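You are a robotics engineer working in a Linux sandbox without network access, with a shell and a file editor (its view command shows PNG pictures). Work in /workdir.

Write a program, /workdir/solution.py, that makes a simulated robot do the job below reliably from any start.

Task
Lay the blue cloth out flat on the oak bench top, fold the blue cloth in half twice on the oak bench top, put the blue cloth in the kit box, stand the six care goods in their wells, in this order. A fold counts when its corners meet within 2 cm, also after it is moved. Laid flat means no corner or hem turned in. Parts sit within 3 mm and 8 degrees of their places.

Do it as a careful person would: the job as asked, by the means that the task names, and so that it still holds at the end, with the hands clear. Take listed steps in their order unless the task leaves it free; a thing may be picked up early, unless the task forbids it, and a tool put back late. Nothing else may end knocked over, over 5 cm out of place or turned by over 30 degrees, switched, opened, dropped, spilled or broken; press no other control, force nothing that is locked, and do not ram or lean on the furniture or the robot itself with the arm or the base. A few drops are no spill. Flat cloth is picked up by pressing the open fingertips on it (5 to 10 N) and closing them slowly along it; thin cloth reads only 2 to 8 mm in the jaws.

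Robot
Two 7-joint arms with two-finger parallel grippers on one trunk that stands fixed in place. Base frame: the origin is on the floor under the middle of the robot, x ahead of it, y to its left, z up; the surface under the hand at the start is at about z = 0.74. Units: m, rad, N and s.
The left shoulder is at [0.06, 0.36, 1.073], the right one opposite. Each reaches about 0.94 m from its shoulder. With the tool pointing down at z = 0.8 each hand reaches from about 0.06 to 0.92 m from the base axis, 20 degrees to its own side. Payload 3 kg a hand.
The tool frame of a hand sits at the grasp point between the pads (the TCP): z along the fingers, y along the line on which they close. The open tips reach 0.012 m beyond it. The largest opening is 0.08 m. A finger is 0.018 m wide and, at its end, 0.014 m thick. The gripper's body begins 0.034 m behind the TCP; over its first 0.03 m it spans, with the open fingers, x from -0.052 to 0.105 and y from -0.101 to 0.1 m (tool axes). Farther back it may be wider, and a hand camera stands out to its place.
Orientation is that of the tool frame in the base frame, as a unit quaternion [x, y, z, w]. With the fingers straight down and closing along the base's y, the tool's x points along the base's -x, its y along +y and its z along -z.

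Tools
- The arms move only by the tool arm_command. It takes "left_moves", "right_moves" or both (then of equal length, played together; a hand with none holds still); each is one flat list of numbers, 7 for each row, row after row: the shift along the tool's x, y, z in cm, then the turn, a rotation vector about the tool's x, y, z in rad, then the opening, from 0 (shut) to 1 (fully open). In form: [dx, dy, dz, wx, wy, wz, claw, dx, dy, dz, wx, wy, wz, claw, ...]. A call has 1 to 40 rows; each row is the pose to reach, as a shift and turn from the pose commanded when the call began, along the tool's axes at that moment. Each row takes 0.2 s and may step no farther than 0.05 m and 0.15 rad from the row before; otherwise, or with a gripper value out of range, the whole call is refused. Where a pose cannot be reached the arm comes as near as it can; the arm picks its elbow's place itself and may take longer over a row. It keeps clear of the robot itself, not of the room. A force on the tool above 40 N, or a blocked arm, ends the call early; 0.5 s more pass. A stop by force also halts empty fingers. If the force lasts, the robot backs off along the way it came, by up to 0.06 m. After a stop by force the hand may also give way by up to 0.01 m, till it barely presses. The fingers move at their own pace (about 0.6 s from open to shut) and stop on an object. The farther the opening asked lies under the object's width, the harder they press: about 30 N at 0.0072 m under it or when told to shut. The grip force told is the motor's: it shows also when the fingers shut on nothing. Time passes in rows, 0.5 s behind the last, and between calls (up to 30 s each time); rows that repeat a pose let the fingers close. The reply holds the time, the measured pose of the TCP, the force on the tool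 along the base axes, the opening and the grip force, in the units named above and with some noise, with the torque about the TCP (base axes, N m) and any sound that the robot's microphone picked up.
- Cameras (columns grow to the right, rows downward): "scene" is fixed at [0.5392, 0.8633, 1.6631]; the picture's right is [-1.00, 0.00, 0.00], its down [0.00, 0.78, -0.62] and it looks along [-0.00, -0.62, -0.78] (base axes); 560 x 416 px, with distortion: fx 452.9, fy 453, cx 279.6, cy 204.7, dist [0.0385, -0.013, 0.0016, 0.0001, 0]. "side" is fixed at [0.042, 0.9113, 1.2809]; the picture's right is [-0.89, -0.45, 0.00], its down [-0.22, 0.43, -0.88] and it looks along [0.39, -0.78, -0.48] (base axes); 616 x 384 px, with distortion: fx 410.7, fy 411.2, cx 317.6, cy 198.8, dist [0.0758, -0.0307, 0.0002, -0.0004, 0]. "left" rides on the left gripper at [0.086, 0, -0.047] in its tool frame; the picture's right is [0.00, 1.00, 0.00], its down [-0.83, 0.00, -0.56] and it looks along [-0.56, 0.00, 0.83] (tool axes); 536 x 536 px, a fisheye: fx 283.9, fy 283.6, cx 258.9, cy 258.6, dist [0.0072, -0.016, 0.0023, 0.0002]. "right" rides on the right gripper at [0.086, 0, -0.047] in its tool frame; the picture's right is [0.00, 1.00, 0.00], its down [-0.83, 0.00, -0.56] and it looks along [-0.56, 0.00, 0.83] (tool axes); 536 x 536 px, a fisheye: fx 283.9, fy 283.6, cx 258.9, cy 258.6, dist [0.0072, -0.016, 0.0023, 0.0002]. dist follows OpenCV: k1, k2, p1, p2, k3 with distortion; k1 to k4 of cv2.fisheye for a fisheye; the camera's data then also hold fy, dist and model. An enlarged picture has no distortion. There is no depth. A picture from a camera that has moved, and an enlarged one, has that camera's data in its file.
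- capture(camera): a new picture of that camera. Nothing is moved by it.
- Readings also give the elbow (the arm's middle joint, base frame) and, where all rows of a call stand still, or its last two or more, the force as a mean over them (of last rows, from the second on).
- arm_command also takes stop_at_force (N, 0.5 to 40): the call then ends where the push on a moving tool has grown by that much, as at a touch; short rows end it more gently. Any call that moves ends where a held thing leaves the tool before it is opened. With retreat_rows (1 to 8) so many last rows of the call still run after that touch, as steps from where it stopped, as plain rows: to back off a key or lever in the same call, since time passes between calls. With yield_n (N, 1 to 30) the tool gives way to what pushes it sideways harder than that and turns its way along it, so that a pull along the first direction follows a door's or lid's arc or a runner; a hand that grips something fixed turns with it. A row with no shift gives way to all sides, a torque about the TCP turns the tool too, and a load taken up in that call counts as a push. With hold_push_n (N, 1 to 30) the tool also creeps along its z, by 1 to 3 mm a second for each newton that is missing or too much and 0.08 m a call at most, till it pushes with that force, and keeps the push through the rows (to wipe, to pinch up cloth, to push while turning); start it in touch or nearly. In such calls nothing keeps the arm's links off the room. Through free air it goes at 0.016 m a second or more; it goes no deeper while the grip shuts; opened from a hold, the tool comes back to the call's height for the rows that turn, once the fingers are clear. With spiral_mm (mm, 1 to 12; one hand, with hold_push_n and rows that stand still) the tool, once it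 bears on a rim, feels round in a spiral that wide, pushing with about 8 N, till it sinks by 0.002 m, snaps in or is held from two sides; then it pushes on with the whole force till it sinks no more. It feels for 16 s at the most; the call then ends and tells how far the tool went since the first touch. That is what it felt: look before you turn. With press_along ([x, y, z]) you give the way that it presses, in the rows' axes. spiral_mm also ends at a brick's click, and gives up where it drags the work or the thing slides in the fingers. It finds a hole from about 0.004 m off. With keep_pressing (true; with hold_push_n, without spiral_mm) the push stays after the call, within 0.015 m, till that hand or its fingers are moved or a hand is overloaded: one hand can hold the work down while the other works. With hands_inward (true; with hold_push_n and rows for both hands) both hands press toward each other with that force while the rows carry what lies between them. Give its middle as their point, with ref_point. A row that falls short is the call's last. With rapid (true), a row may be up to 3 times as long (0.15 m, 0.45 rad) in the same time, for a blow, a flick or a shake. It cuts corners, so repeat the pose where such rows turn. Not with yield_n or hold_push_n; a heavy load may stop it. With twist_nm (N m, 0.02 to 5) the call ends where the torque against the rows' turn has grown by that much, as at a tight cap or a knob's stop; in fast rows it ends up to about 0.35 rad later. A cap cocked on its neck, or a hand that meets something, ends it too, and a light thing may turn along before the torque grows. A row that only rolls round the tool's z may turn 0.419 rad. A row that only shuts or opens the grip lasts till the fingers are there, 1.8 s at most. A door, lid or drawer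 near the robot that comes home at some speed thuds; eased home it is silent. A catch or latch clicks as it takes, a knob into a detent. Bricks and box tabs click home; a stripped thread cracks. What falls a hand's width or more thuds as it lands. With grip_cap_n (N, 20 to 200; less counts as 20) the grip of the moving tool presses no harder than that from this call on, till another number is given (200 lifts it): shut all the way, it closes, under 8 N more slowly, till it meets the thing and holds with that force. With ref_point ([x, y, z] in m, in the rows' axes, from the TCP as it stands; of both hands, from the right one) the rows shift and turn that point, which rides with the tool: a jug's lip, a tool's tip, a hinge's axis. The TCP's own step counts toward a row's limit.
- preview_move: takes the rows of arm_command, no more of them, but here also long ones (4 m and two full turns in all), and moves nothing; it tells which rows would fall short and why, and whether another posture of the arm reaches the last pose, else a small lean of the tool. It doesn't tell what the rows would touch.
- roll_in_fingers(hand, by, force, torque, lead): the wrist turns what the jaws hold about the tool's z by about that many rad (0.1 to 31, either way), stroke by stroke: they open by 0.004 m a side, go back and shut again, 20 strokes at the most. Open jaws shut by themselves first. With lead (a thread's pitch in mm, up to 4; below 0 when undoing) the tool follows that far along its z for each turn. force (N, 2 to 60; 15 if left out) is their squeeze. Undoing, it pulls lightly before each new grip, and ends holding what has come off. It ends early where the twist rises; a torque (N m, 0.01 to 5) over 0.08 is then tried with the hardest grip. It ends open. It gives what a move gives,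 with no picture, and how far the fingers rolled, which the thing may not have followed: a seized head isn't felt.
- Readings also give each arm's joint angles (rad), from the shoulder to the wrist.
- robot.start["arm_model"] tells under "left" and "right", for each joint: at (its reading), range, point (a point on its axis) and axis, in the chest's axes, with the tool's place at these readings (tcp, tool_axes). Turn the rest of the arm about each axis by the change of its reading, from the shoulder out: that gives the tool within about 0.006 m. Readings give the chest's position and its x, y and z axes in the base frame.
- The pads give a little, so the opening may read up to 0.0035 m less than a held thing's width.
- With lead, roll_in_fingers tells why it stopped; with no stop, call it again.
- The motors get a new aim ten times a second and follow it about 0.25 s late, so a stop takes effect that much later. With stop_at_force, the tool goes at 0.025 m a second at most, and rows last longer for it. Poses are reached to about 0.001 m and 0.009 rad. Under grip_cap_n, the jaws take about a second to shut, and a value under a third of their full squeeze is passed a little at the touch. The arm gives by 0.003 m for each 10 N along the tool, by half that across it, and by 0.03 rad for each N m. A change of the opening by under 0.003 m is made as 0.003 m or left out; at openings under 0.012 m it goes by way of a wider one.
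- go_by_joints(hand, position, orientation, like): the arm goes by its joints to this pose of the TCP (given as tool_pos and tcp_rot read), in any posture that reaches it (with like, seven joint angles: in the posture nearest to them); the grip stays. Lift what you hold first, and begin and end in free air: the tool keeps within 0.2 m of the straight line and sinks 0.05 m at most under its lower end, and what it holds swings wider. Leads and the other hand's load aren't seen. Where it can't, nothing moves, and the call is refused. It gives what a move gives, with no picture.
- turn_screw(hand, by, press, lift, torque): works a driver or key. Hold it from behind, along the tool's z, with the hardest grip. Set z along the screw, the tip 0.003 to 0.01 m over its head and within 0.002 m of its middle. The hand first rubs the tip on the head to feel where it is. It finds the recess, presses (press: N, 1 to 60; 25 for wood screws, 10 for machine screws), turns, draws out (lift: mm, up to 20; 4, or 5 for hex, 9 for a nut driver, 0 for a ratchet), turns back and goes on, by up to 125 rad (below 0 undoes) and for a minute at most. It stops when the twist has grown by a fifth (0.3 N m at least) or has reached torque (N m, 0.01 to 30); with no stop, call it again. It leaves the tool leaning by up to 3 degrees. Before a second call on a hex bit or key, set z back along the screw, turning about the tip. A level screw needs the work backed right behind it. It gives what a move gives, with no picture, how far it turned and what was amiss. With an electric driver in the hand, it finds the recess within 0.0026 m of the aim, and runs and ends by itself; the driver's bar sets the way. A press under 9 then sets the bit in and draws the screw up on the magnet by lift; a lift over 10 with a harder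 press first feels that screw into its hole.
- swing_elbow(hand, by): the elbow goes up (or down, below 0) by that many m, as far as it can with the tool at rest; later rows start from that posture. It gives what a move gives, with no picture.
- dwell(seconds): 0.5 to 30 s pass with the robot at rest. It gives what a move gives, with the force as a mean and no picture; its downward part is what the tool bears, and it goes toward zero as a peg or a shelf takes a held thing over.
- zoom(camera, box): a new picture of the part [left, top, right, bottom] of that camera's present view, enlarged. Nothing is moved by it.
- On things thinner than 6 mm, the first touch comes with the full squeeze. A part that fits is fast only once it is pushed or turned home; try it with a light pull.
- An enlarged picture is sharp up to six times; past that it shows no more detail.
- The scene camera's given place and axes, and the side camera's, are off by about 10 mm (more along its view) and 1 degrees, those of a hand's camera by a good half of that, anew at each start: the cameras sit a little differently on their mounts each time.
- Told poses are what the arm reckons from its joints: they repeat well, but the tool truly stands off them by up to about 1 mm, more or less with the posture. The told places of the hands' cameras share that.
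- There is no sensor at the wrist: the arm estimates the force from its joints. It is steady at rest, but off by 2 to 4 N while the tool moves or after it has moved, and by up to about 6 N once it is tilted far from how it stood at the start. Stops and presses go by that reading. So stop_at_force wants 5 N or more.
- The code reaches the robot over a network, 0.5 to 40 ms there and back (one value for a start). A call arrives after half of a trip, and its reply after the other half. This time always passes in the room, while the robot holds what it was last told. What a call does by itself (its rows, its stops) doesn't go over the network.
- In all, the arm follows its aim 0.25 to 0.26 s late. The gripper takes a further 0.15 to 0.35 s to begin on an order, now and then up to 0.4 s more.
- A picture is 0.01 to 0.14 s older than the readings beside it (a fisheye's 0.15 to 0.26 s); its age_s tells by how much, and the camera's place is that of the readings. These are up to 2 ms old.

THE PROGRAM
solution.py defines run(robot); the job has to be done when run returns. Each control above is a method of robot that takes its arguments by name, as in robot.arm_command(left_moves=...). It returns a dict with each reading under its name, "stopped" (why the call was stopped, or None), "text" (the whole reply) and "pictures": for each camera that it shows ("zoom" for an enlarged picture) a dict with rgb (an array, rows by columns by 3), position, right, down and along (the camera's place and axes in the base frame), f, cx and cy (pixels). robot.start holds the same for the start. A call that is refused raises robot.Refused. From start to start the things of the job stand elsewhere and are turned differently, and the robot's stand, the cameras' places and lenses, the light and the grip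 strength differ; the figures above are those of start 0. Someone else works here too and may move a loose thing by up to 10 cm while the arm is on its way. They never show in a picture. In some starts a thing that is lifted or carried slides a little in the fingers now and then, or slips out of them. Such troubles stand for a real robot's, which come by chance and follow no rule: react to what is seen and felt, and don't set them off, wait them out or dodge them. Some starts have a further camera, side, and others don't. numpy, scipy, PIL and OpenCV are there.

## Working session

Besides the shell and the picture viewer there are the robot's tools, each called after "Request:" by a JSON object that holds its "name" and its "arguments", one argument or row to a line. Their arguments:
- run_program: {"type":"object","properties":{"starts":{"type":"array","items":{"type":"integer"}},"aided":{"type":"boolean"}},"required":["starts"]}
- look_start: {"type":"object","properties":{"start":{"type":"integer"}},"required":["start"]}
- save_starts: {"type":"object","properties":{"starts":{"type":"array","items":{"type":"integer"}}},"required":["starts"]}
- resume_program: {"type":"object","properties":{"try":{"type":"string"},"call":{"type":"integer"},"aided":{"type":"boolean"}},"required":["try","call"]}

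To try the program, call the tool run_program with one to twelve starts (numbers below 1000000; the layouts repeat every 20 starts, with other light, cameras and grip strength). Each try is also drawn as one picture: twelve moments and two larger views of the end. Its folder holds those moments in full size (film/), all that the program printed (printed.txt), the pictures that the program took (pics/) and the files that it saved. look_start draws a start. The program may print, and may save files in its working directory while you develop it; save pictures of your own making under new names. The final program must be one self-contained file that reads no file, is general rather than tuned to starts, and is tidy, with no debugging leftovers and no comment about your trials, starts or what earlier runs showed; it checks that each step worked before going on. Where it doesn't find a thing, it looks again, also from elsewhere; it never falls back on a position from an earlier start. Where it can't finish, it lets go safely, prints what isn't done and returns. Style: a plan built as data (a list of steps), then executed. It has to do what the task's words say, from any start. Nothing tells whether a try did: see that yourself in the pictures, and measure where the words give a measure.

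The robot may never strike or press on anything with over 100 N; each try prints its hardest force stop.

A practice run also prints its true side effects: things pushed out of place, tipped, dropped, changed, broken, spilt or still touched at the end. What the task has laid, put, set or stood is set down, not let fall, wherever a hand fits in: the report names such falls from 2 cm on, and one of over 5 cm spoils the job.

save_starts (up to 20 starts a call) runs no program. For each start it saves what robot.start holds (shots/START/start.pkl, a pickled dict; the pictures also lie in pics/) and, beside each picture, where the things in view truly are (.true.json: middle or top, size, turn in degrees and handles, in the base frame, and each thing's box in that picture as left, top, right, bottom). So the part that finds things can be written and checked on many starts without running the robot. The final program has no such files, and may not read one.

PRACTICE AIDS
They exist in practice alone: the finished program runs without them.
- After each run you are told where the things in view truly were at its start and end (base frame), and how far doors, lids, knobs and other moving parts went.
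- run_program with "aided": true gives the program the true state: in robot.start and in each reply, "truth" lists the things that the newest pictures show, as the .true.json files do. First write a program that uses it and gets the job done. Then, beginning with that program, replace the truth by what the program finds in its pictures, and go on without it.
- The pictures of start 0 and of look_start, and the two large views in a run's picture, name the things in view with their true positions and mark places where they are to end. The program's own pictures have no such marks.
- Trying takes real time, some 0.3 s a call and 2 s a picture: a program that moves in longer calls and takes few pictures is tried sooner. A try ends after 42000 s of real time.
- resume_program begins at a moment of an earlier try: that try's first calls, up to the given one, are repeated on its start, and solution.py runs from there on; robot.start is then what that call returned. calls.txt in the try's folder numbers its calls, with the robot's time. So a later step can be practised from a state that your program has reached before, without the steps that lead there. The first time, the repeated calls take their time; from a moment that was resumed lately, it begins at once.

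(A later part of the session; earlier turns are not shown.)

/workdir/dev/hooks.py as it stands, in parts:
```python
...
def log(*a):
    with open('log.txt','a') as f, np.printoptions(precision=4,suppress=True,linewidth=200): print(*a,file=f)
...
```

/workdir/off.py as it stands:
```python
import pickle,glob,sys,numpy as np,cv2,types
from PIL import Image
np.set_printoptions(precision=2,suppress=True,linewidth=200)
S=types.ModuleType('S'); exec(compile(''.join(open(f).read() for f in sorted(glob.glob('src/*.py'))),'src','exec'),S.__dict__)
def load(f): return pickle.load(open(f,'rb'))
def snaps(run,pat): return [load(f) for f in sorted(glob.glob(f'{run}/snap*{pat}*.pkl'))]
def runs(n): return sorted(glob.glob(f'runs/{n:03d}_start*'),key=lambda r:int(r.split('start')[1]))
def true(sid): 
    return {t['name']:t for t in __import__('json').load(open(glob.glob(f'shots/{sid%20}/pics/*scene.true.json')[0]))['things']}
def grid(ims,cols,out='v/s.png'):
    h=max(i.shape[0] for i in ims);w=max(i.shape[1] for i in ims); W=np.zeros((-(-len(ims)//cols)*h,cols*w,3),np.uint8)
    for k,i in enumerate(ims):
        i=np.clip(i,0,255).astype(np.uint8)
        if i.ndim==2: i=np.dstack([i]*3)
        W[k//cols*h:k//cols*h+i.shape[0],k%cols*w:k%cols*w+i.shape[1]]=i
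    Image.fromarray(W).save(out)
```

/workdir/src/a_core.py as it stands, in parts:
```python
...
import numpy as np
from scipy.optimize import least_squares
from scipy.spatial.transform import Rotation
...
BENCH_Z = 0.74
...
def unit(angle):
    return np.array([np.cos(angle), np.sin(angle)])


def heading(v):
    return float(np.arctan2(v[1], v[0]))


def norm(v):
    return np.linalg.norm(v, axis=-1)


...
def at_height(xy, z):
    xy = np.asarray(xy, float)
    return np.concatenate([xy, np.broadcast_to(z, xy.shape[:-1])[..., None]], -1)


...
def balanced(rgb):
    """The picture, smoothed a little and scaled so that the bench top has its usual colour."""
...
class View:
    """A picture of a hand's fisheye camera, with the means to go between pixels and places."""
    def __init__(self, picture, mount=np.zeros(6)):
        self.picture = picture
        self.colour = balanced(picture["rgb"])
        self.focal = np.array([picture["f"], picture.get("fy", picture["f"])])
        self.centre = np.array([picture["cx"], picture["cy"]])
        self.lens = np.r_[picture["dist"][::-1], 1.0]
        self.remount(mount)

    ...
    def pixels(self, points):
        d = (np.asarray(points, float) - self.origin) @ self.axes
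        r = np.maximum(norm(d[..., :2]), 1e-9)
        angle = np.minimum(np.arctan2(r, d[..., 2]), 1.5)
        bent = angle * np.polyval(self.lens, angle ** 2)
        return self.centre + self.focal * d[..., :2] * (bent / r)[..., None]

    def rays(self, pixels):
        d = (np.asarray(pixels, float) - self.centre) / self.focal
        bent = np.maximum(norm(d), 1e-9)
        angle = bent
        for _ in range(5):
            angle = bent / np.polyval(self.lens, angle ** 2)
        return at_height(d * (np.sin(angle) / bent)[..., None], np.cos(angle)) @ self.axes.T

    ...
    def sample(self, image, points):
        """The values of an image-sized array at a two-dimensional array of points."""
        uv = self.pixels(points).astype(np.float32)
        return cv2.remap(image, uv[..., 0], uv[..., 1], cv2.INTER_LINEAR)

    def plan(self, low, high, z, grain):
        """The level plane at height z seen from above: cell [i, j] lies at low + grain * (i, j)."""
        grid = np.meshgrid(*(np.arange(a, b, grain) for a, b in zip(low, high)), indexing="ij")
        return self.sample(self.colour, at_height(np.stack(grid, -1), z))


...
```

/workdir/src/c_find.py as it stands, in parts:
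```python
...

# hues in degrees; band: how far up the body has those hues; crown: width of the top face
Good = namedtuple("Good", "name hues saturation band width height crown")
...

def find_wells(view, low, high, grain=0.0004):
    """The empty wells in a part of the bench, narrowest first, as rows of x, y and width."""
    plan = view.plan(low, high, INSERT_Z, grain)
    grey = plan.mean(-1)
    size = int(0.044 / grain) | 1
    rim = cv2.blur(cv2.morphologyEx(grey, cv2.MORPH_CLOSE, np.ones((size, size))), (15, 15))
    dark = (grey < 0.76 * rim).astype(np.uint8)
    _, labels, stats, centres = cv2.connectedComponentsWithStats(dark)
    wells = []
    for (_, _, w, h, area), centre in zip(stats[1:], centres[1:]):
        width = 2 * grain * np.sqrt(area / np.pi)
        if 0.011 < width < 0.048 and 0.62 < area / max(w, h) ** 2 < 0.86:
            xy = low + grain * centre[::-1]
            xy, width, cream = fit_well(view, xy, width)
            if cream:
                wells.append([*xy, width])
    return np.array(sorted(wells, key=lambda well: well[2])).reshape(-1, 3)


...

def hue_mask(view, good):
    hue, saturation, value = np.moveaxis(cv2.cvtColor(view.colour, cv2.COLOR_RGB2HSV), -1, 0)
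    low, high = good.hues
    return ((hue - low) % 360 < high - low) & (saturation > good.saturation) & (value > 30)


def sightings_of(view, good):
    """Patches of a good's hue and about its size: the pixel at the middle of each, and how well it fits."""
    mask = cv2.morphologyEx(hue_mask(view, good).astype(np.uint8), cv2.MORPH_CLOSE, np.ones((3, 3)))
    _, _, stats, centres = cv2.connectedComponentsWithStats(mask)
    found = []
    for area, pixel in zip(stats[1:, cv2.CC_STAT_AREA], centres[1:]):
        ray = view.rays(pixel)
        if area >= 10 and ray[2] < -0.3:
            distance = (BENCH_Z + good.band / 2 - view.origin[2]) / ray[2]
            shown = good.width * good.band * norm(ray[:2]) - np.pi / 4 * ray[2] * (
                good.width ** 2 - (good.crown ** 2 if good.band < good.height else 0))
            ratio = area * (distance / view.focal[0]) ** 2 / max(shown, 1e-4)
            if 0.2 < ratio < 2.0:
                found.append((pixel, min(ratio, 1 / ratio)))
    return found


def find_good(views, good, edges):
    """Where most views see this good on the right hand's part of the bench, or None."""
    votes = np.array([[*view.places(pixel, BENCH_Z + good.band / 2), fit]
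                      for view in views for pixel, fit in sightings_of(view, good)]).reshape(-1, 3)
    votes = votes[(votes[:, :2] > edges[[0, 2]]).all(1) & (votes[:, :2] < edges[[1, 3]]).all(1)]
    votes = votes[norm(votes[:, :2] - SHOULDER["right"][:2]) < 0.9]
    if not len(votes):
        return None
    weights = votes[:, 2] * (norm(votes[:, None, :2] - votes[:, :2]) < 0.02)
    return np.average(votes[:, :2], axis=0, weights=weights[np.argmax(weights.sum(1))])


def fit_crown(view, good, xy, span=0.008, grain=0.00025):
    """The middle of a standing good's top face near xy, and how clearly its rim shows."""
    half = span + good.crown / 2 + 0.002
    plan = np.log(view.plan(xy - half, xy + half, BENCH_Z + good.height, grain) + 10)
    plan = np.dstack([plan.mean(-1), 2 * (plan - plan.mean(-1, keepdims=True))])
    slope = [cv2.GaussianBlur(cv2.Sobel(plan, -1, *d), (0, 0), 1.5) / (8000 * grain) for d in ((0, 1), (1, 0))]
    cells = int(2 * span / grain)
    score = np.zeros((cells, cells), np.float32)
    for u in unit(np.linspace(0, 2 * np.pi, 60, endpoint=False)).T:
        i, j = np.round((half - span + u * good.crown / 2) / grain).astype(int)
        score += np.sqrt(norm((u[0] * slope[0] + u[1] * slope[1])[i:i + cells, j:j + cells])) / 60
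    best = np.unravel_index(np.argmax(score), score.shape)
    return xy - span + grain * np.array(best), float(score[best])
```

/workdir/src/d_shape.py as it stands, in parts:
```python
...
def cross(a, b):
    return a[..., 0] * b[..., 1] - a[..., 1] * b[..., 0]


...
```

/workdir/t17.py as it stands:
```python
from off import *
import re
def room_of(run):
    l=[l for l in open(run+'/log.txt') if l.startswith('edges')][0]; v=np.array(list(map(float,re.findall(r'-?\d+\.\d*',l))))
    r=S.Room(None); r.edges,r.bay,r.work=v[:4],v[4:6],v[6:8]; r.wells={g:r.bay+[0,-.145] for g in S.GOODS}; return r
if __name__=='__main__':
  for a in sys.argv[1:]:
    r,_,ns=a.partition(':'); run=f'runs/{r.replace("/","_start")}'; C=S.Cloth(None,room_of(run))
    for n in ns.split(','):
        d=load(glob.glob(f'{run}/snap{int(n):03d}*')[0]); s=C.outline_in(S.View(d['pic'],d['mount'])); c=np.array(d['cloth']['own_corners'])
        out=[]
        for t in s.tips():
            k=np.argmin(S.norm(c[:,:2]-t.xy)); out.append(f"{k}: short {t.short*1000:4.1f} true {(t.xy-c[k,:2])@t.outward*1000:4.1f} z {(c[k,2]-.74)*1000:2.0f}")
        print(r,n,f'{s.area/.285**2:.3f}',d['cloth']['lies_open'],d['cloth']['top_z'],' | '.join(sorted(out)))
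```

View /workdir/v/s.png

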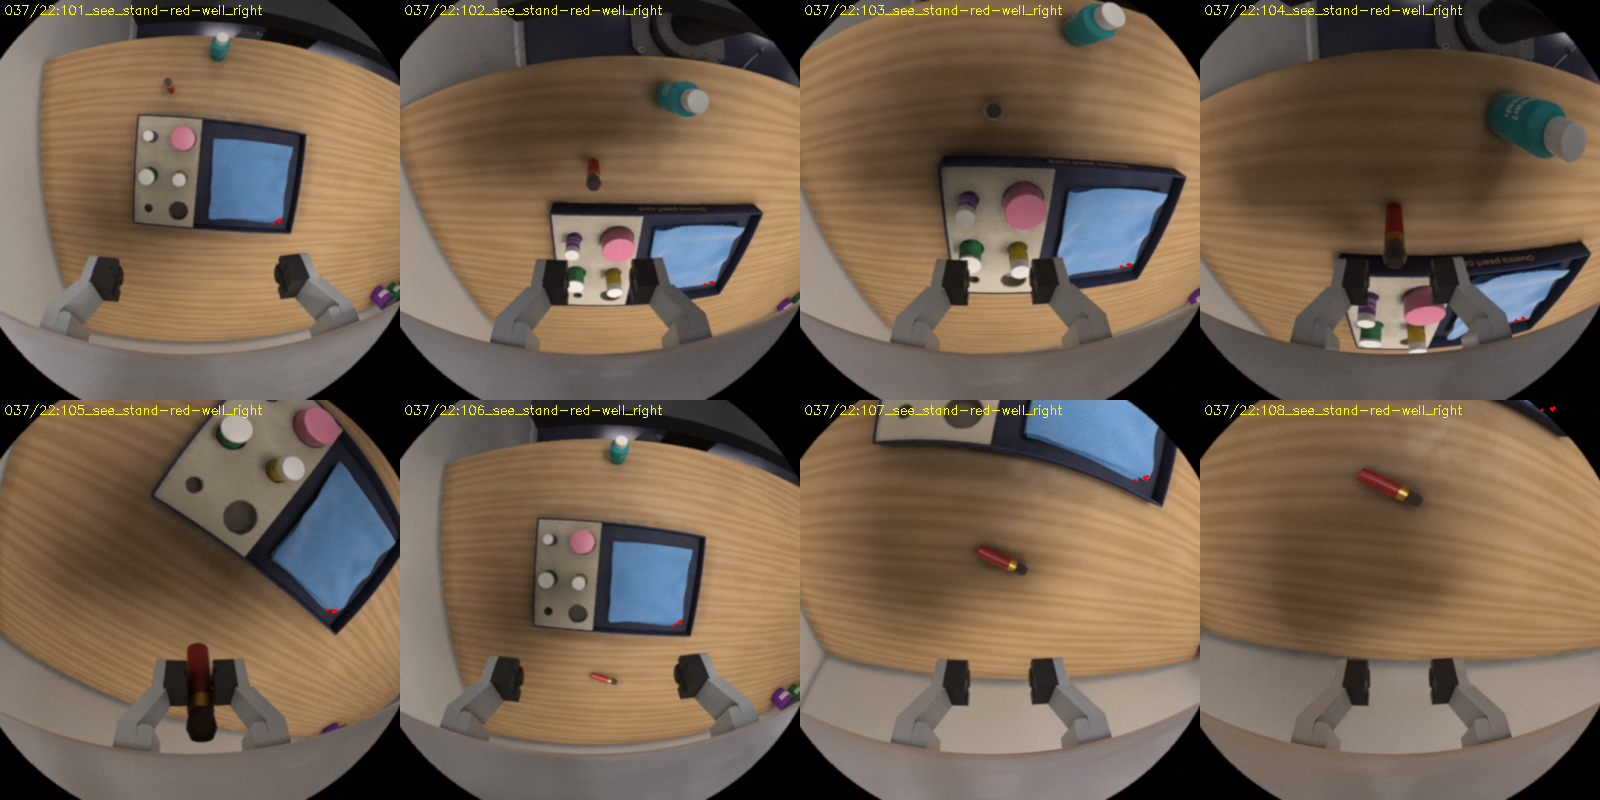

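```bash
cd /workdir && cat > t19.py <<'E'
from off import *
# close views of each good: pre-grip (nearest standing) and in hand
ims=[[],[],[]]
for g in S.GOODS:
    best=[(9,None),(9,None),(9,None)]
    for run in ['runs/037_start36','runs/037_start27']:
      for f in sorted(glob.glob(run+f'/snap*stand-{g.name.split()[0]}*')):
        d=load(f); T={t['name']:t for t in d['truth']}
        if g.name not in T: continue
        t=T[g.name]; v=S.View(d['pic'],d['mount']); dist=np.linalg.norm(v.origin-t['centre'])
        k=1 if t['foot_top_z'][0]>.8 else 0 if t['foot_top_z'][0]<.742 else 2
        if dist<best[k][0]: best[k]=(dist,(v,t,d))
    for k in range(3):
        v,t,d=best[k][1]; u=v.pixels(np.array(t['centre'])).astype(int); r=int(.045/best[k][0]*284)
        p=np.pad(v.colour,((200,200),(200,200),(0,0)))[200+u[1]-r:200+u[1]+r,200+u[0]-r:200+u[0]+r]
        ims[k].append(cv2.resize(p*1.2,(260,260),interpolation=cv2.INTER_CUBIC))
grid(sum(ims,[]),6)
E
python3 t19.py
```

```text
(no output)
```

View /workdir/v/s.png

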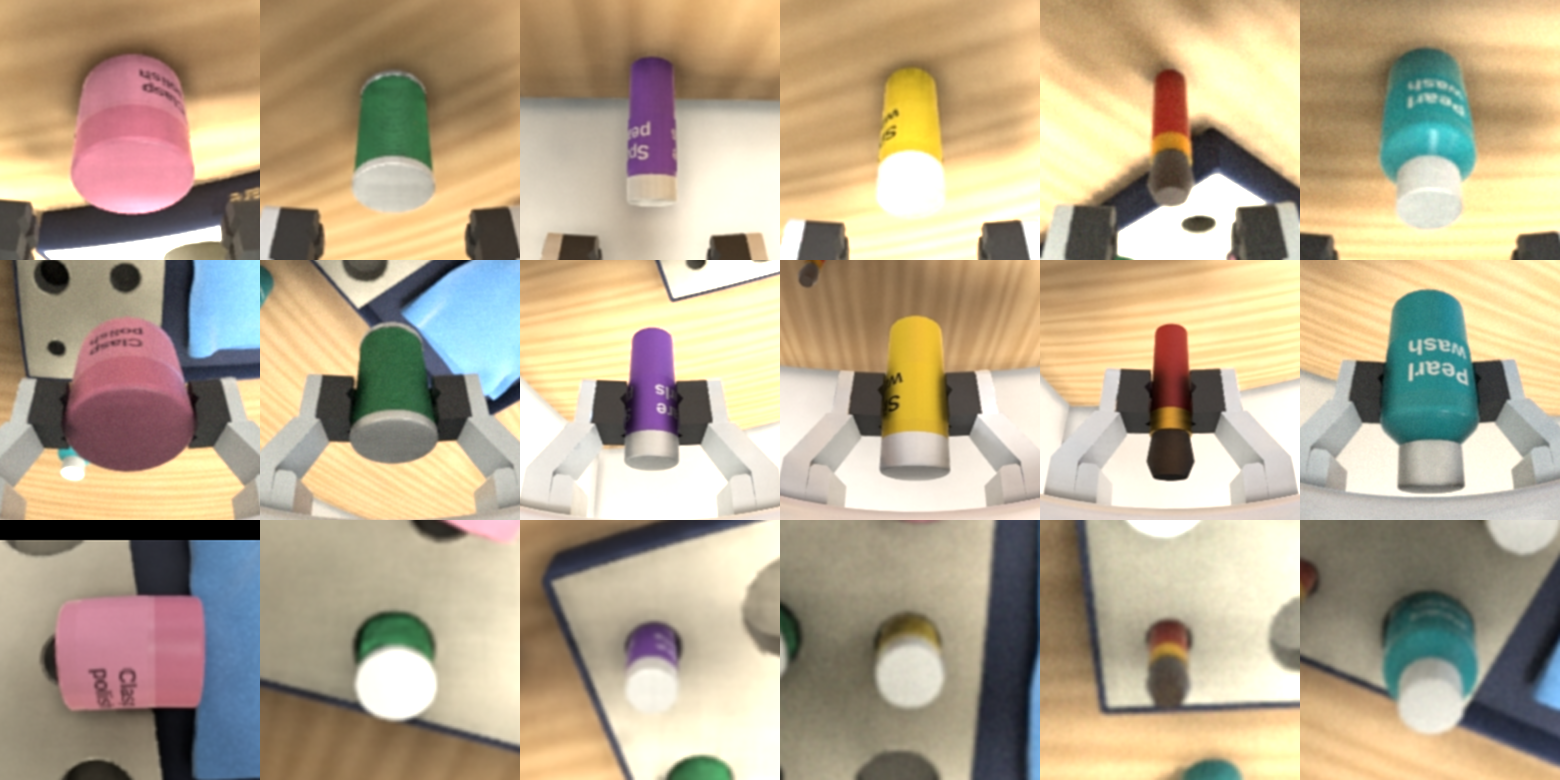

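```bash
cd /workdir && rm -rf src_037 && cp -r src src_037 && python3 - <<'E'
import re
p='src/c_find.py'; s=open(p).read()
a=s.index('# hues in degrees'); b=s.index('def find_wells')
s=s[:a]+'''# hues in degrees; band and cap: profiles (height, radius) of the part that has those hues and of what is above it;
# mark: a height at which the top end is more (1) or less (-1) saturated than the mirrored place at the foot
Good = namedtuple("Good", "name width height hues saturations band cap mark")
GOODS = [
    Good("pink polish jar", 0.038, 0.042, (325, 370), (0.22, 0.62), ((0, 0.019), (0.042, 0.019)), (), (0.036, 1)),
    Good("green silk reel", 0.025, 0.046, (95, 147), (0.28, 1), ((0.002, 0.0115), (0.044, 0.0115)),
         ((0.044, 0.0125), (0.046, 0.0125)), (0.045, -1)),
    Good("purple pearl vial", 0.016, 0.050, (262, 325), (0.25, 1), ((0, 0.008), (0.040, 0.008)),
         ((0.040, 0.008), (0.050, 0.008)), (0.045, -1)),
    Good("yellow wax stick", 0.020, 0.056, (38, 58), (0.64, 1), ((0, 0.010), (0.042, 0.010)),
         ((0.042, 0.010), (0.056, 0.010)), (0.049, -1)),
    Good("red dusting brush", 0.014, 0.057, (-6, 20), (0.58, 1), ((0, 0.006), (0.031, 0.006)),
         ((0.031, 0.006), (0.050, 0.007), (0.057, 0.005)), (0.035, 1)),
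    Good("teal wash bottle", 0.031, 0.070, (149, 200), (0.28, 1), ((0, 0.0155), (0.050, 0.0155), (0.056, 0.010)),
         ((0.056, 0.010), (0.070, 0.010)), (0.063, -1)),
]
UP = np.array([0.0, 0.0, 1.0])
# foot: middle of a good's foot; axis: from there towards its top; fit: how well that agrees with the pictures
Placement = namedtuple("Placement", "foot axis fit", defaults=(UP, 0.0))


'''+s[b:]
a=s.index('def hue_mask'); b=s.index('def find_good')
s=s[:a]+'''def hue_mask(view, good):
    hue, saturation, value = np.moveaxis(view.hsv, -1, 0)
    (low, high), (least, most) = good.hues, good.saturations
    mask = ((hue - low) % 360 < high - low) & (saturation > least) & (saturation <= most) & (value > 25)
    return cv2.morphologyEx(mask.astype(np.uint8), cv2.MORPH_CLOSE, np.ones((3, 3)))


def sightings_of(view, good):
    """Patches of a good's hue and about its size: the pixel at the middle of each, and how well it fits."""
    _, _, stats, centres = cv2.connectedComponentsWithStats(hue_mask(view, good))
    found, side = [], 2 * good.band[0][1] * good.band[-1][0]
    for area, pixel in zip(stats[1:, cv2.CC_STAT_AREA], centres[1:]):
        ray = view.rays(pixel)
        if area >= 10 and ray[2] < -0.3:
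            shown = area * ((BENCH_Z + 0.02 - view.origin[2]) / ray[2] / view.focal[0]) ** 2
            if 0.2 * side * max(norm(ray[:2]), 0.3) < shown < 2.0 * side:
                found.append((pixel, min(shown / side, 1.0)))
    return found


'''+s[b:]
s=s.replace('BENCH_Z + good.band / 2), fit]','BENCH_Z + good.band[-1][0] / 2), fit]')
a=s.index('def fit_crown')
s=s[:a]+'''class Silhouette:
    """The patch of a good's hue near a place in one view, to compare with the good as it would look there."""

    RING = unit(np.linspace(0, 2 * np.pi, 20, endpoint=False)).T

    def __init__(self, view, good, near):
        self.view, self.good = view, good
        half = int(0.075 * view.focal[0] / max(norm(near - view.origin), 0.12))
        self.corner = np.int32(view.pixels(near)) - half
        onto = np.c_[np.eye(2), -self.corner]
        self.mask = cv2.warpAffine(hue_mask(view, good) * 255, onto, (2 * half, 2 * half))

    def draw(self, canvas, profile, foot, axis, shade):
        across = np.linalg.svd(axis[None])[2][1:]
        points = np.vstack([foot + height * axis + radius * self.RING @ across for height, radius in profile])
        hull = cv2.convexHull(np.int32((self.view.pixels(points) - self.corner) * 16))
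        cv2.fillConvexPoly(canvas, hull, shade, cv2.LINE_AA, 4)

    def overlap(self, foot, axis):
        """How many pixels the patch and the drawn good share, and how many they cover together."""
        good, canvas = self.good, np.zeros_like(self.mask)
        self.draw(canvas, good.band, foot, axis, 255)
        if good.cap and (self.view.origin - foot) @ axis > good.cap[0][0]:
            self.draw(canvas, good.cap, foot, axis, 0)
        return np.array([cv2.sumElems(join(canvas, self.mask))[0] for join in (cv2.min, cv2.max)]) / 255


def agreement(silhouettes, foot, axis):
    shared, covered = sum(silhouette.overlap(foot, axis) for silhouette in silhouettes)
    return shared / max(covered, 1.0)


def fit_placement(silhouettes, placed, start, steps):
    """The placement that agrees best with the silhouettes; placed(x) gives a foot and an axis."""
    simplex = np.vstack([start, start + np.diag(steps)])
    best = minimize(lambda x: -agreement(silhouettes, *placed(x)), start, method="Nelder-Mead",
                    options=dict(initial_simplex=simplex, xatol=0.05 * max(steps), fatol=0.001, maxfev=250))
    return Placement(*placed(best.x), -best.fun)


def fit_standing(silhouettes, foot):
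    return fit_placement(silhouettes, lambda x: (at_height(x, foot[2]), UP), foot[:2], [0.005, 0.005])


def fit_lying(silhouettes, middle, way):
    """From the middle of the band and the axis' heading; the good may also lie higher, or on a slope."""
    half = silhouettes[0].good.band[-1][0] / 2

    def placed(x):
        axis = at_height(np.cos(x[4] / half) * unit(x[3] / half), np.sin(x[4] / half))
        return x[:3] - half * axis, axis

    return fit_placement(silhouettes, placed, np.r_[middle, way * half, 0.0], [0.005] * 5)


def top_end_first(view, good, lying):
    """The placement of a lying good, turned end for end if its mark shows at the other end."""
    other = Placement(lying.foot + (good.band[0][0] + good.band[-1][0]) * lying.axis, -lying.axis, lying.fit)
    height, sign = good.mark
    patch = 0.001 * np.array(list(product(range(-2, 3), range(-2, 3), [0])))

    def marked(placement):
        return sign * np.median(view.sample(view.hsv, (placement.foot + height * placement.axis + patch)[None])[..., 1])

    return max(lying, other, key=marked)
'''
open(p,'w').write(s)
p='src/a_core.py'; s=open(p).read()
s=s.replace('import least_squares','import least_squares, minimize')
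s=s.replace('''        self.colour = balanced(picture["rgb"])
''','''        self.colour = balanced(picture["rgb"])
        self.hsv = cv2.cvtColor(self.colour, cv2.COLOR_RGB2HSV)
''')
open(p,'w').write(s)
E
cat > t20.py <<'E'
from off import *
import time,os
# collect (view, truth) for standing goods seen from close by; cache
def collect():
    out={g.name:[] for g in S.GOODS}
    for run in runs(37):
        for f in sorted(glob.glob(run+'/snap*stand-*')+glob.glob(run+'/snap*get-*')):
            d=load(f); T={t['name']:t for t in d['truth']}; g=[g for g in S.GOODS if '-'+g.name.split()[0]+'-' in f][0]
            if g.name in T:
                t=T[g.name]; dist=np.linalg.norm(np.array(d['pic']['position'])-t['centre'])
                if dist<.26: out[g.name].append((f,t,dist))
    pickle.dump(out,open('v/goods.pkl','wb')); return out
D=load('v/goods.pkl') if os.path.exists('v/goods.pkl') else collect()
def view(f): d=load(f); return S.View(d['pic'],d['mount'])
if __name__=='__main__':
  for g in S.GOODS:
    rows=[]; t0=time.time()
    for f,t,dist in D[g.name]:
        if t['tilt']>2 or t['foot_top_z'][0]>.7415: continue
        v=view(f); c=np.array(t['centre']); to=(v.origin-c); 
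        if S.norm(to[:2])/to[2]<.3: continue
        u=to[:2]/S.norm(to[:2]); sil=S.Silhouette(v,g,c); P=S.fit_standing([sil],np.r_[c[:2]+[.004,-.003],.74]); e=(P.foot[:2]-c[:2])*1000
        rows.append([dist,e@u,S.cross(u,e),P.fit,sil.mask.sum()/255/max(1,(lambda o:o.sum()-sil.mask.sum()/255)(sil.overlap(P.foot,P.axis)))])
    R=np.array(rows)
    for nm,m in (('near',R[:,0]<.15),('far',R[:,0]>=.15)):
        r=R[m]; print(g.name,nm,len(r),'toward',np.percentile(r[:,1],[0,10,50,90,100]),'side',np.percentile(r[:,2],[0,50,100]),'iou',np.percentile(r[:,3],[0,10,50]),'area',np.median(r[:,4]).round(2))
    print(' t',(time.time()-t0)/len(R))
E
python3 t20.py
```

```text
pink polish jar near 17 toward [-3.31 -2.64 -1.54 -0.1   0.12] side [-2.11  0.51  1.7 ] iou [0.92 0.93 0.96] area 1.0
pink polish jar far 23 toward [-1.92 -1.32 -0.24  0.98  1.23] side [-2.66  0.28  2.22] iou [0.87 0.92 0.94] area 0.96
 t 0.06330311298370361
green silk reel near 12 toward [-1.54 -1.39 -0.27  0.93  0.96] side [-1.71 -0.18  1.63] iou [0.92 0.92 0.94] area 0.98
green silk reel far 17 toward [-1.34 -1.03  0.26  0.98  1.42] side [-1.04 -0.37  1.12] iou [0.81 0.83 0.88] area 0.9
 t 0.0697421616521375
purple pearl vial near 20 toward [-4.67 -4.02 -3.08 -2.03 -0.32] side [-1.67 -0.14  2.47] iou [0.79 0.8  0.82] area 0.89
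purple pearl vial far 26 toward [-2.73 -2.5  -1.51 -0.78 -0.36] side [-1.46 -0.03  1.73] iou [0.38 0.68 0.75] area 0.75
 t 0.04696892137112825
yellow wax stick near 17 toward [-6.   -5.03 -3.94 -2.88 -1.31] side [-3.35 -0.06  1.34] iou [0.84 0.86 0.89] area 1.05
yellow wax stick far 22 toward [-3.17 -2.85 -1.98 -0.99 -0.19] side [-2.54 -0.07  1.49] iou [0.78 0.8  0.85] area 0.89
 t 0.06189582898066594
red dusting brush near 11 toward [-4.7  -4.68 -4.11 -3.04 -2.63] side [-1.64 -0.29  2.37] iou [0.79 0.81 0.84] area 1.18
red dusting brush far 12 toward [-3.21 -3.15 -1.94 -0.83 -0.22] side [-1.36  0.32  2.31] iou [0.77 0.79 0.83] area 0.98
 t 0.051552959110425865
teal wash bottle near 15 toward [-4.34 -3.5  -2.47 -1.41 -1.07] side [-2.33  0.06  1.81] iou [0.85 0.87 0.89] area 0.92
teal wash bottle far 18 toward [-4.17 -3.15 -1.75 -0.57  0.07] side [-1.9   0.28  1.41] iou [0.67 0.8  0.85] area 0.86
 t 0.058693524562951294
```

```bash
cd /workdir && cat > t21.py <<'E'
from t20 import *
from scipy.optimize import minimize
for g in S.GOODS:
    sils=[]
    for f,t,dist in D[g.name]:
        if t['tilt']>2 or .7415<t['foot_top_z'][0]<.8: continue
        v=view(f); c=np.array(t['centre']); to=v.origin-c
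        if S.norm(to[:2])/to[2]<.3 or dist>.2: continue
        sils.append((S.Silhouette(v,g,c),np.r_[c[:2],t['foot_top_z'][0]]))
    def make(x):
        lo,hi,r,rc,sh=x/1000
        if 'teal' in g.name: return g._replace(band=((lo,r),(sh,r),(hi,rc)),cap=((hi,rc),(g.height,rc)))
        if 'pink' in g.name: return g._replace(band=((lo,r),(hi,rc)))
        return g._replace(band=((lo,r),(hi,r)),cap=((hi,rc),(g.height,rc)))
    def cost(x):
        G=make(x); s=0
        for sil,foot in sils: sil.good=G; s+=S.agreement([sil],foot,S.UP)
        return -s/len(sils)
    x=1000*np.array([g.band[0][0],g.band[-1][0],g.band[0][1],(g.cap or g.band)[0][1],.05])
    r=minimize(cost,x,method='Nelder-Mead',options=dict(initial_simplex=np.vstack([x,x+np.eye(5)*1.5]),xatol=.1,fatol=.0005))
    print(g.name,len(sils),x,round(cost(x),3),'->',r.x,round(r.fun,3))
E
python3 t21.py
```

```text
pink polish jar 30 [ 0. 42. 19. 19. 50.] -0.9 -> [ 2.99 42.57 18.95 18.79 50.89] -0.914
green silk reel 28 [ 2.  44.  11.5 12.5 50. ] -0.843 -> [ 4.48 45.47 11.63 13.49 49.48] -0.863
purple pearl vial 35 [ 0. 40.  8.  8. 50.] -0.674 -> [ 1.43 44.07  7.11  8.63 40.94] -0.773
yellow wax stick 47 [ 0. 42. 10. 10. 50.] -0.701 -> [ 2.34 48.01  9.24 10.73 42.73] -0.83
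red dusting brush 28 [ 0. 31.  6.  6. 50.] -0.641 -> [ 2.27 38.94  5.68  7.31 41.58] -0.788
teal wash bottle 43 [ 0.  56.  15.5 10.  50. ] -0.778 -> [ 3.26 58.52 14.6   9.53 49.13] -0.837
```

```bash
cd /workdir && python3 - <<'E'
p='src/c_find.py'; s=open(p).read()
a=s.index('# hues in degrees'); b=s.index('UP = np')
s=s[:a]+'''# hues in degrees; band and cap: profiles (height, radius) of the part that has those hues and of what is above it;
# mark: a height near the top, and how hue, saturation and value count towards telling it from the other end
Good = namedtuple("Good", "name width height hues saturations band cap mark")
PALE, DEEP, DARK = (0, -1, 0), (0, 1, 0), (0, 0, -1)
GOODS = [
    Good("pink polish jar", 0.038, 0.042, (325, 370), (0.22, 0.62),
         ((0.002, 0.019), (0.0425, 0.019)), (), (0.036, DEEP)),
    Good("green silk reel", 0.025, 0.046, (95, 147), (0.28, 1),
         ((0.004, 0.0116), (0.045, 0.0116)), ((0.045, 0.013), (0.046, 0.013)), (0.046, PALE)),
    Good("purple pearl vial", 0.016, 0.050, (262, 325), (0.25, 1),
         ((0.001, 0.0072), (0.044, 0.0072)), ((0.044, 0.0083), (0.050, 0.0083)), (0.047, PALE)),
    Good("yellow wax stick", 0.020, 0.056, (38, 58), (0.64, 1),
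         ((0.002, 0.0093), (0.048, 0.0093)), ((0.048, 0.0105), (0.056, 0.0105)), (0.053, PALE)),
    Good("red dusting brush", 0.014, 0.057, (-6, 20), (0.58, 1),
         ((0.002, 0.0057), (0.038, 0.0057)), ((0.038, 0.007), (0.057, 0.007)), (0.051, DARK)),
    Good("teal wash bottle", 0.031, 0.070, (149, 200), (0.28, 1),
         ((0.003, 0.0147), (0.049, 0.0147), (0.058, 0.0095)), ((0.058, 0.0095), (0.070, 0.0095)), (0.065, PALE)),
]
'''+s[b:]
s=s.replace('''    height, sign = good.mark
''','''    height, weights = good.mark
''').replace('''        return sign * np.median(view.sample(view.hsv, (placement.foot + height * placement.axis + patch)[None])[..., 1])
''','''        return np.median(view.sample(view.hsv, (placement.foot + height * placement.axis + patch)[None]) @ weights)
''')
s+='''

def locate(views, good, xy, floors):
    """How a good stands on one of these floors near xy, or else how it lies; the last view is from straight above."""
    middle = at_height(xy, max(floors) + good.width / 2)
    silhouettes = [Silhouette(view, good, middle) for view in views]
    standing = max((fit_standing(silhouettes, at_height(xy, z)) for z in floors), key=lambda placement: placement.fit)
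    if standing.fit > 0.75:
        return standing
    lying = max((fit_lying(silhouettes, middle, way) for way in np.arange(6) * np.pi / 3),
                key=lambda placement: placement.fit)
    return standing if standing.fit > lying.fit - 0.05 or abs(lying.axis[2]) > 0.9 else top_end_first(views[-1], good, lying)
'''
open(p,'w').write(s)
E
python3 t20.py | grep -v '^ t'; cat > t22.py <<'E'
from t20 import *
# pairs of successive views (aslant + sight) -> locate
for g in S.GOODS:
    L=D[g.name]; rows=[]
    for (f,t,_),(f2,t2,_) in zip(L,L[1:]):
        if f.split('/')[1]!=f2.split('/')[1] or t['centre']!=t2['centre'] or t['foot_top_z'][0]>.8: continue
        a,b=view(f),view(f2); c=np.array(t['centre'])
        if a.origin[2]<b.origin[2]+.01 or a.origin[2]-b.origin[2]>.035 or S.norm(b.origin[:2]-c[:2])>.06: continue
        xy=S.find_good([a],g,np.array([0,2,-1,1]))
        if xy is None: print('unseen',f,t['tilt']); continue
        t0=time.time(); P=S.locate([a,b],g,xy,[.74]); e=(P.foot+P.axis*g.height/2-c)*1000
        if t['tilt']>2 or P.axis[2]<.99: print('  ',f[5:28],'tilt',t['tilt'],'yaw',t['yaw'],t['foot_top_z'],'err',e,'axis',P.axis,round(np.degrees(S.heading(P.axis))),round(P.fit,2),round(time.time()-t0,1))
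        else: rows.append([S.norm(e[:2]),P.fit])
    print(g.name,len(rows),np.percentile(rows,[0,50,90,100],axis=0).T.ravel())
E
python3 t22.py
```

```text
pink polish jar near 17 toward [-2.47 -1.78 -0.73  0.6   1.24] side [-2.1   0.52  1.78] iou [0.92 0.93 0.96] area 1.0
pink polish jar far 23 toward [-1.06 -0.85  0.08  1.36  1.5 ] side [-2.59  0.25  2.18] iou [0.87 0.93 0.94] area 0.96
green silk reel near 12 toward [-1.14 -0.87  0.25  1.23  1.63] side [-1.69 -0.16  1.58] iou [0.93 0.93 0.96] area 0.98
green silk reel far 17 toward [-1.36 -1.    0.39  1.01  1.46] side [-1.07 -0.39  1.12] iou [0.84 0.86 0.91] area 0.94
purple pearl vial near 20 toward [-1.62 -1.07  0.17  1.42  2.31] side [-1.7  -0.08  2.33] iou [0.82 0.83 0.87] area 0.9
purple pearl vial far 26 toward [-1.66 -1.12  0.32  0.94  2.06] side [-1.67 -0.    2.02] iou [0.44 0.74 0.81] area 0.82
yellow wax stick near 17 toward [-1.66 -0.77  0.21  1.04  2.2 ] side [-3.11 -0.02  1.24] iou [0.9  0.91 0.96] area 1.0
yellow wax stick far 22 toward [-1.68 -0.73 -0.04  0.95  1.87] side [-2.54 -0.03  1.25] iou [0.82 0.85 0.89] area 0.9
red dusting brush near 11 toward [-1.42 -0.76 -0.05  0.29  1.86] side [-1.6  -0.29  2.31] iou [0.9  0.9  0.93] area 1.05
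red dusting brush far 12 toward [-1.32 -1.22 -0.33  1.04  1.16] side [-1.23  0.32  2.29] iou [0.82 0.85 0.89] area 0.94
teal wash bottle near 15 toward [-1.89 -1.63  0.07  1.04  1.22] side [-2.27  0.16  1.76] iou [0.86 0.88 0.93] area 0.98
teal wash bottle far 18 toward [-2.39 -1.55 -0.    1.04  1.6 ] side [-1.8   0.24  1.43] iou [0.7  0.86 0.9 ] area 0.93
   037_start36/snap031_see tilt 90 yaw 173.0 [0.756, 0.81] err [-0.01 -0.13  1.19] axis [0.08 0.99 0.15] 85 0.96 0.4
   037_start36/snap034_see tilt 90 yaw 173.0 [0.756, 0.81] err [0.06 0.3  1.5 ] axis [0.11 0.98 0.15] 84 0.96 0.5
   037_start36/snap037_see tilt 90 yaw 173.0 [0.756, 0.81] err [-0.12 -0.96  1.55] axis [0.09 1.   0.03] 85 0.96 0.3
   037_start36/snap040_see tilt 90 yaw 173.0 [0.756, 0.81] err [-0.05 -0.96  1.46] axis [0.11 0.99 0.03] 84 0.96 0.6
   037_start36/snap044_see tilt 90 yaw 173.0 [0.756, 0.81] err [-0.06 -2.01  1.99] axis [ 0.12  0.99 -0.02] 83 0.95 0.4
pink polish jar 17 [0.25 1.78 2.19 2.58 0.92 0.96 0.96 0.97]
green silk reel 10 [0.62 1.06 1.27 1.42 0.84 0.89 0.93 0.94]
   037_start27/snap024_see tilt 90 yaw -43.0 [0.739, 0.758] err [-1.88 -0.58 -3.6 ] axis [0.69 0.71 0.13] 46 0.87 0.5
   037_start27/snap029_see tilt 90 yaw -43.0 [0.739, 0.758] err [-0.65  0.68 -3.79] axis [ 0.64  0.74 -0.22] 49 0.87 0.5
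   037_start27/snap034_see tilt 90 yaw -43.0 [0.739, 0.758] err [-0.51 -0.47 -0.66] axis [ 0.63  0.72 -0.27] 49 0.88 0.6
   037_start27/snap039_see tilt 90 yaw -43.0 [0.739, 0.758] err [-0.98 -0.27 -1.33] axis [ 0.66  0.73 -0.19] 48 0.88 0.5
   037_start27/snap076_see tilt 90 yaw -49.0 [0.737, 0.759] err [-1.04 -0.13 -4.62] axis [0.77 0.62 0.12] 39 0.87 0.5
   037_start27/snap081_see tilt 90 yaw -49.0 [0.737, 0.759] err [-1.4  -1.51 -3.13] axis [0.77 0.62 0.14] 39 0.86 0.6
   037_start27/snap086_see tilt 90 yaw -49.0 [0.737, 0.759] err [-0.53  0.07 -3.75] axis [ 0.75  0.65 -0.1 ] 41 0.86 0.5
   037_start27/snap091_see tilt 90 yaw -49.0 [0.737, 0.759] err [-0.16 -0.42 -6.72] axis [0.77 0.61 0.17] 38 0.82 0.6
   037_start27/snap096_see tilt 90 yaw -49.0 [0.737, 0.759] err [-0.72 -0.44 -4.7 ] axis [0.77 0.62 0.15] 38 0.86 0.5
   037_start27/snap101_see tilt 90 yaw -49.0 [0.737, 0.759] err [-0.15  0.11 -4.13] axis [0.77 0.61 0.17] 38 0.86 0.5
   037_start37/snap052_see tilt 90 yaw -125.0 [0.737, 0.759] err [-0.8   1.49  1.44] axis [ 0.81 -0.54  0.21] -34 0.86 0.5
   037_start37/snap057_see tilt 90 yaw -125.0 [0.737, 0.759] err [-0.88  1.48  3.02] axis [ 0.82 -0.54  0.18] -33 0.87 0.5
   037_start37/snap062_see tilt 90 yaw -125.0 [0.737, 0.759] err [-2.38  2.4   1.76] axis [ 0.82 -0.56 -0.08] -34 0.86 0.6
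   037_start37/snap069_see tilt 90 yaw -125.0 [0.737, 0.759] err [-1.34  1.86  1.33] axis [ 0.82 -0.56 -0.1 ] -34 0.86 0.3
   037_start37/snap074_see tilt 90 yaw -125.0 [0.737, 0.759] err [-1.64  1.93  2.48] axis [ 0.81 -0.52 -0.29] -33 0.87 0.6
   037_start37/snap081_see tilt 90 yaw -125.0 [0.737, 0.759] err [-1.07  1.71  1.69] axis [ 0.82 -0.54  0.21] -34 0.87 0.4
   037_start37/snap086_see tilt 90 yaw -125.0 [0.737, 0.759] err [-0.96  1.77  0.58] axis [ 0.81 -0.56  0.2 ] -35 0.87 0.6
   037_start37/snap093_see tilt 90 yaw -125.0 [0.737, 0.759] err [-1.37  1.74  1.79] axis [ 0.82 -0.56 -0.09] -34 0.87 0.5
   037_start37/snap098_see tilt 90 yaw -125.0 [0.737, 0.759] err [-2.48  2.61  1.34] axis [ 0.83 -0.56 -0.  ] -34 0.86 0.5
   037_start37/snap103_see tilt 90 yaw -125.0 [0.737, 0.759] err [-0.7   1.51  0.15] axis [ 0.81 -0.55  0.21] -34 0.87 0.4
   037_start37/snap110_see tilt 90 yaw -125.0 [0.737, 0.759] err [-0.82  1.86  1.4 ] axis [ 0.81 -0.55  0.19] -34 0.86 0.4
   037_start37/snap115_see tilt 90 yaw -125.0 [0.737, 0.759] err [-2.12  2.89  0.36] axis [ 0.83 -0.56  0.02] -34 0.86 0.4
purple pearl vial 19 [0.32 1.   2.01 2.38 0.44 0.78 0.85 0.86]
yellow wax stick 17 [0.65 1.35 1.95 2.54 0.56 0.89 0.91 0.92]
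   037_start22/snap107_see tilt 89 yaw 158.0 [0.737, 0.757] err [-2.42 -0.41  3.86] axis [0.37 0.93 0.08] 68 0.73 0.3
   037_start22/snap111_see tilt 89 yaw 158.0 [0.737, 0.757] err [-1.3  -0.24 -0.01] axis [0.35 0.93 0.12] 69 0.74 0.3
   037_start22/snap114_see tilt 89 yaw 158.0 [0.737, 0.757] err [-0.4   0.43 -0.96] axis [0.37 0.93 0.08] 68 0.7 0.3
   037_start22/snap118_see tilt 89 yaw 158.0 [0.737, 0.757] err [-0.68  0.68 -0.19] axis [0.35 0.93 0.08] 69 0.73 0.3
   037_start22/snap122_see tilt 89 yaw 158.0 [0.737, 0.757] err [-1.14 -0.35  1.05] axis [0.35 0.93 0.1 ] 70 0.77 0.3
   037_start22/snap126_see tilt 89 yaw 158.0 [0.737, 0.757] err [-1.07  0.12 -1.68] axis [0.33 0.93 0.15] 71 0.72 0.4
   037_start37/snap132_see tilt 89 yaw -62.0 [0.739, 0.754] err [-2.75 -0.26  2.88] axis [ 0.84  0.49 -0.23] 30 0.84 0.4
   037_start37/snap137_see tilt 89 yaw -62.0 [0.739, 0.754] err [-1.92 -0.51  4.7 ] axis [0.88 0.42 0.22] 25 0.82 0.4
   037_start37/snap142_see tilt 89 yaw -62.0 [0.739, 0.754] err [-2.08 -0.26  1.94] axis [0.89 0.44 0.11] 26 0.84 0.3
   037_start37/snap147_see tilt 89 yaw -62.0 [0.739, 0.754] err [-1.93 -0.52  4.96] axis [0.88 0.44 0.17] 26 0.83 0.4
   037_start37/snap152_see tilt 89 yaw -62.0 [0.739, 0.754] err [-1.35 -0.05  3.62] axis [0.88 0.44 0.16] 26 0.82 0.4
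   037_start37/snap157_see tilt 89 yaw -62.0 [0.739, 0.754] err [-2.92 -0.65  3.5 ] axis [0.88 0.45 0.16] 27 0.83 0.4
red dusting brush 10 [0.38 1.12 2.23 2.45 0.71 0.87 0.91 0.91]
   037_start36/snap105_see tilt 0 yaw -92.0 [0.74, 0.81] err [254.89 -74.31 -89.9 ] axis [0.35 0.3  0.89] 40 0.29 0.4
teal wash bottle 14 [0.42 1.51 2.45 2.84 0.77 0.86 0.89 0.89]
```

```bash
cd /workdir && cat > t23.py <<'E'
from t17 import *
# t23.py cols px run/start:first-last ... : spreading rounds as plans with the action taken from each
cols,N=int(sys.argv[1]),int(sys.argv[2]); ims=[]
for a in sys.argv[3:]:
    r,_,ns=a.partition(':'); run=f'runs/{r.replace("/","_start")}'; lo,hi=map(int,(ns or '0-99').split('-')); L=open(run+'/log.txt').read().split('\n'); k=-1
    for i,l in enumerate(L):
        if ' snap' in l: n=int(l.split(' snap')[1].split()[0])
        if l.startswith('SHAPE'):
            k+=1
            if not lo<=k<=hi: continue
            d=load(glob.glob(f'{run}/snap{n:03d}*')[0]); v=S.View(d['pic'],d['mount']); c=np.array(d['cloth']['own_corners']); q=np.array(d['cloth']['corners'])[:,:2]; m=(q.max(0)+q.min(0))/2
            half=max(.1,(q.max(0)-q.min(0)).max()/2+.02); g=2*half/N
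            p=np.ascontiguousarray(np.clip(v.plan(m-half,m+half,.744,g)[::-1,::-1]*1.3,0,255).astype(np.uint8))[:N,:N].copy()
            U=lambda q:(int(N-(q[1]-m[1]+half)/g),int(N-(q[0]-m[0]+half)/g))
            for j,q in enumerate(c): cv2.circle(p,U(q),2,(255,0,0),-1); cv2.putText(p,f'{j}',(U(q)[0]+3,U(q)[1]-3),0,.38,(160,0,0),1)
            act=next((x for x in L[i+1:i+3] if x and not x.startswith('#')),'')
            for z in re.findall(r'array\(\[([^\]]*)\]',act): cv2.circle(p,U([float(t) for t in z.split(',')[:2]]),6,(0,255,0),1)
            cv2.putText(p,f"{r} {l.split()[1]} {l.split()[3][:4]} {act.split('[')[0][:10]}",(4,14),0,.45,(255,255,0),1); ims.append(p)
grid(ims,cols)
E
python3 t23.py 7 228 037/21:0-13 037/23:0-6 037/33:2-15
```

```text
(no output)
```

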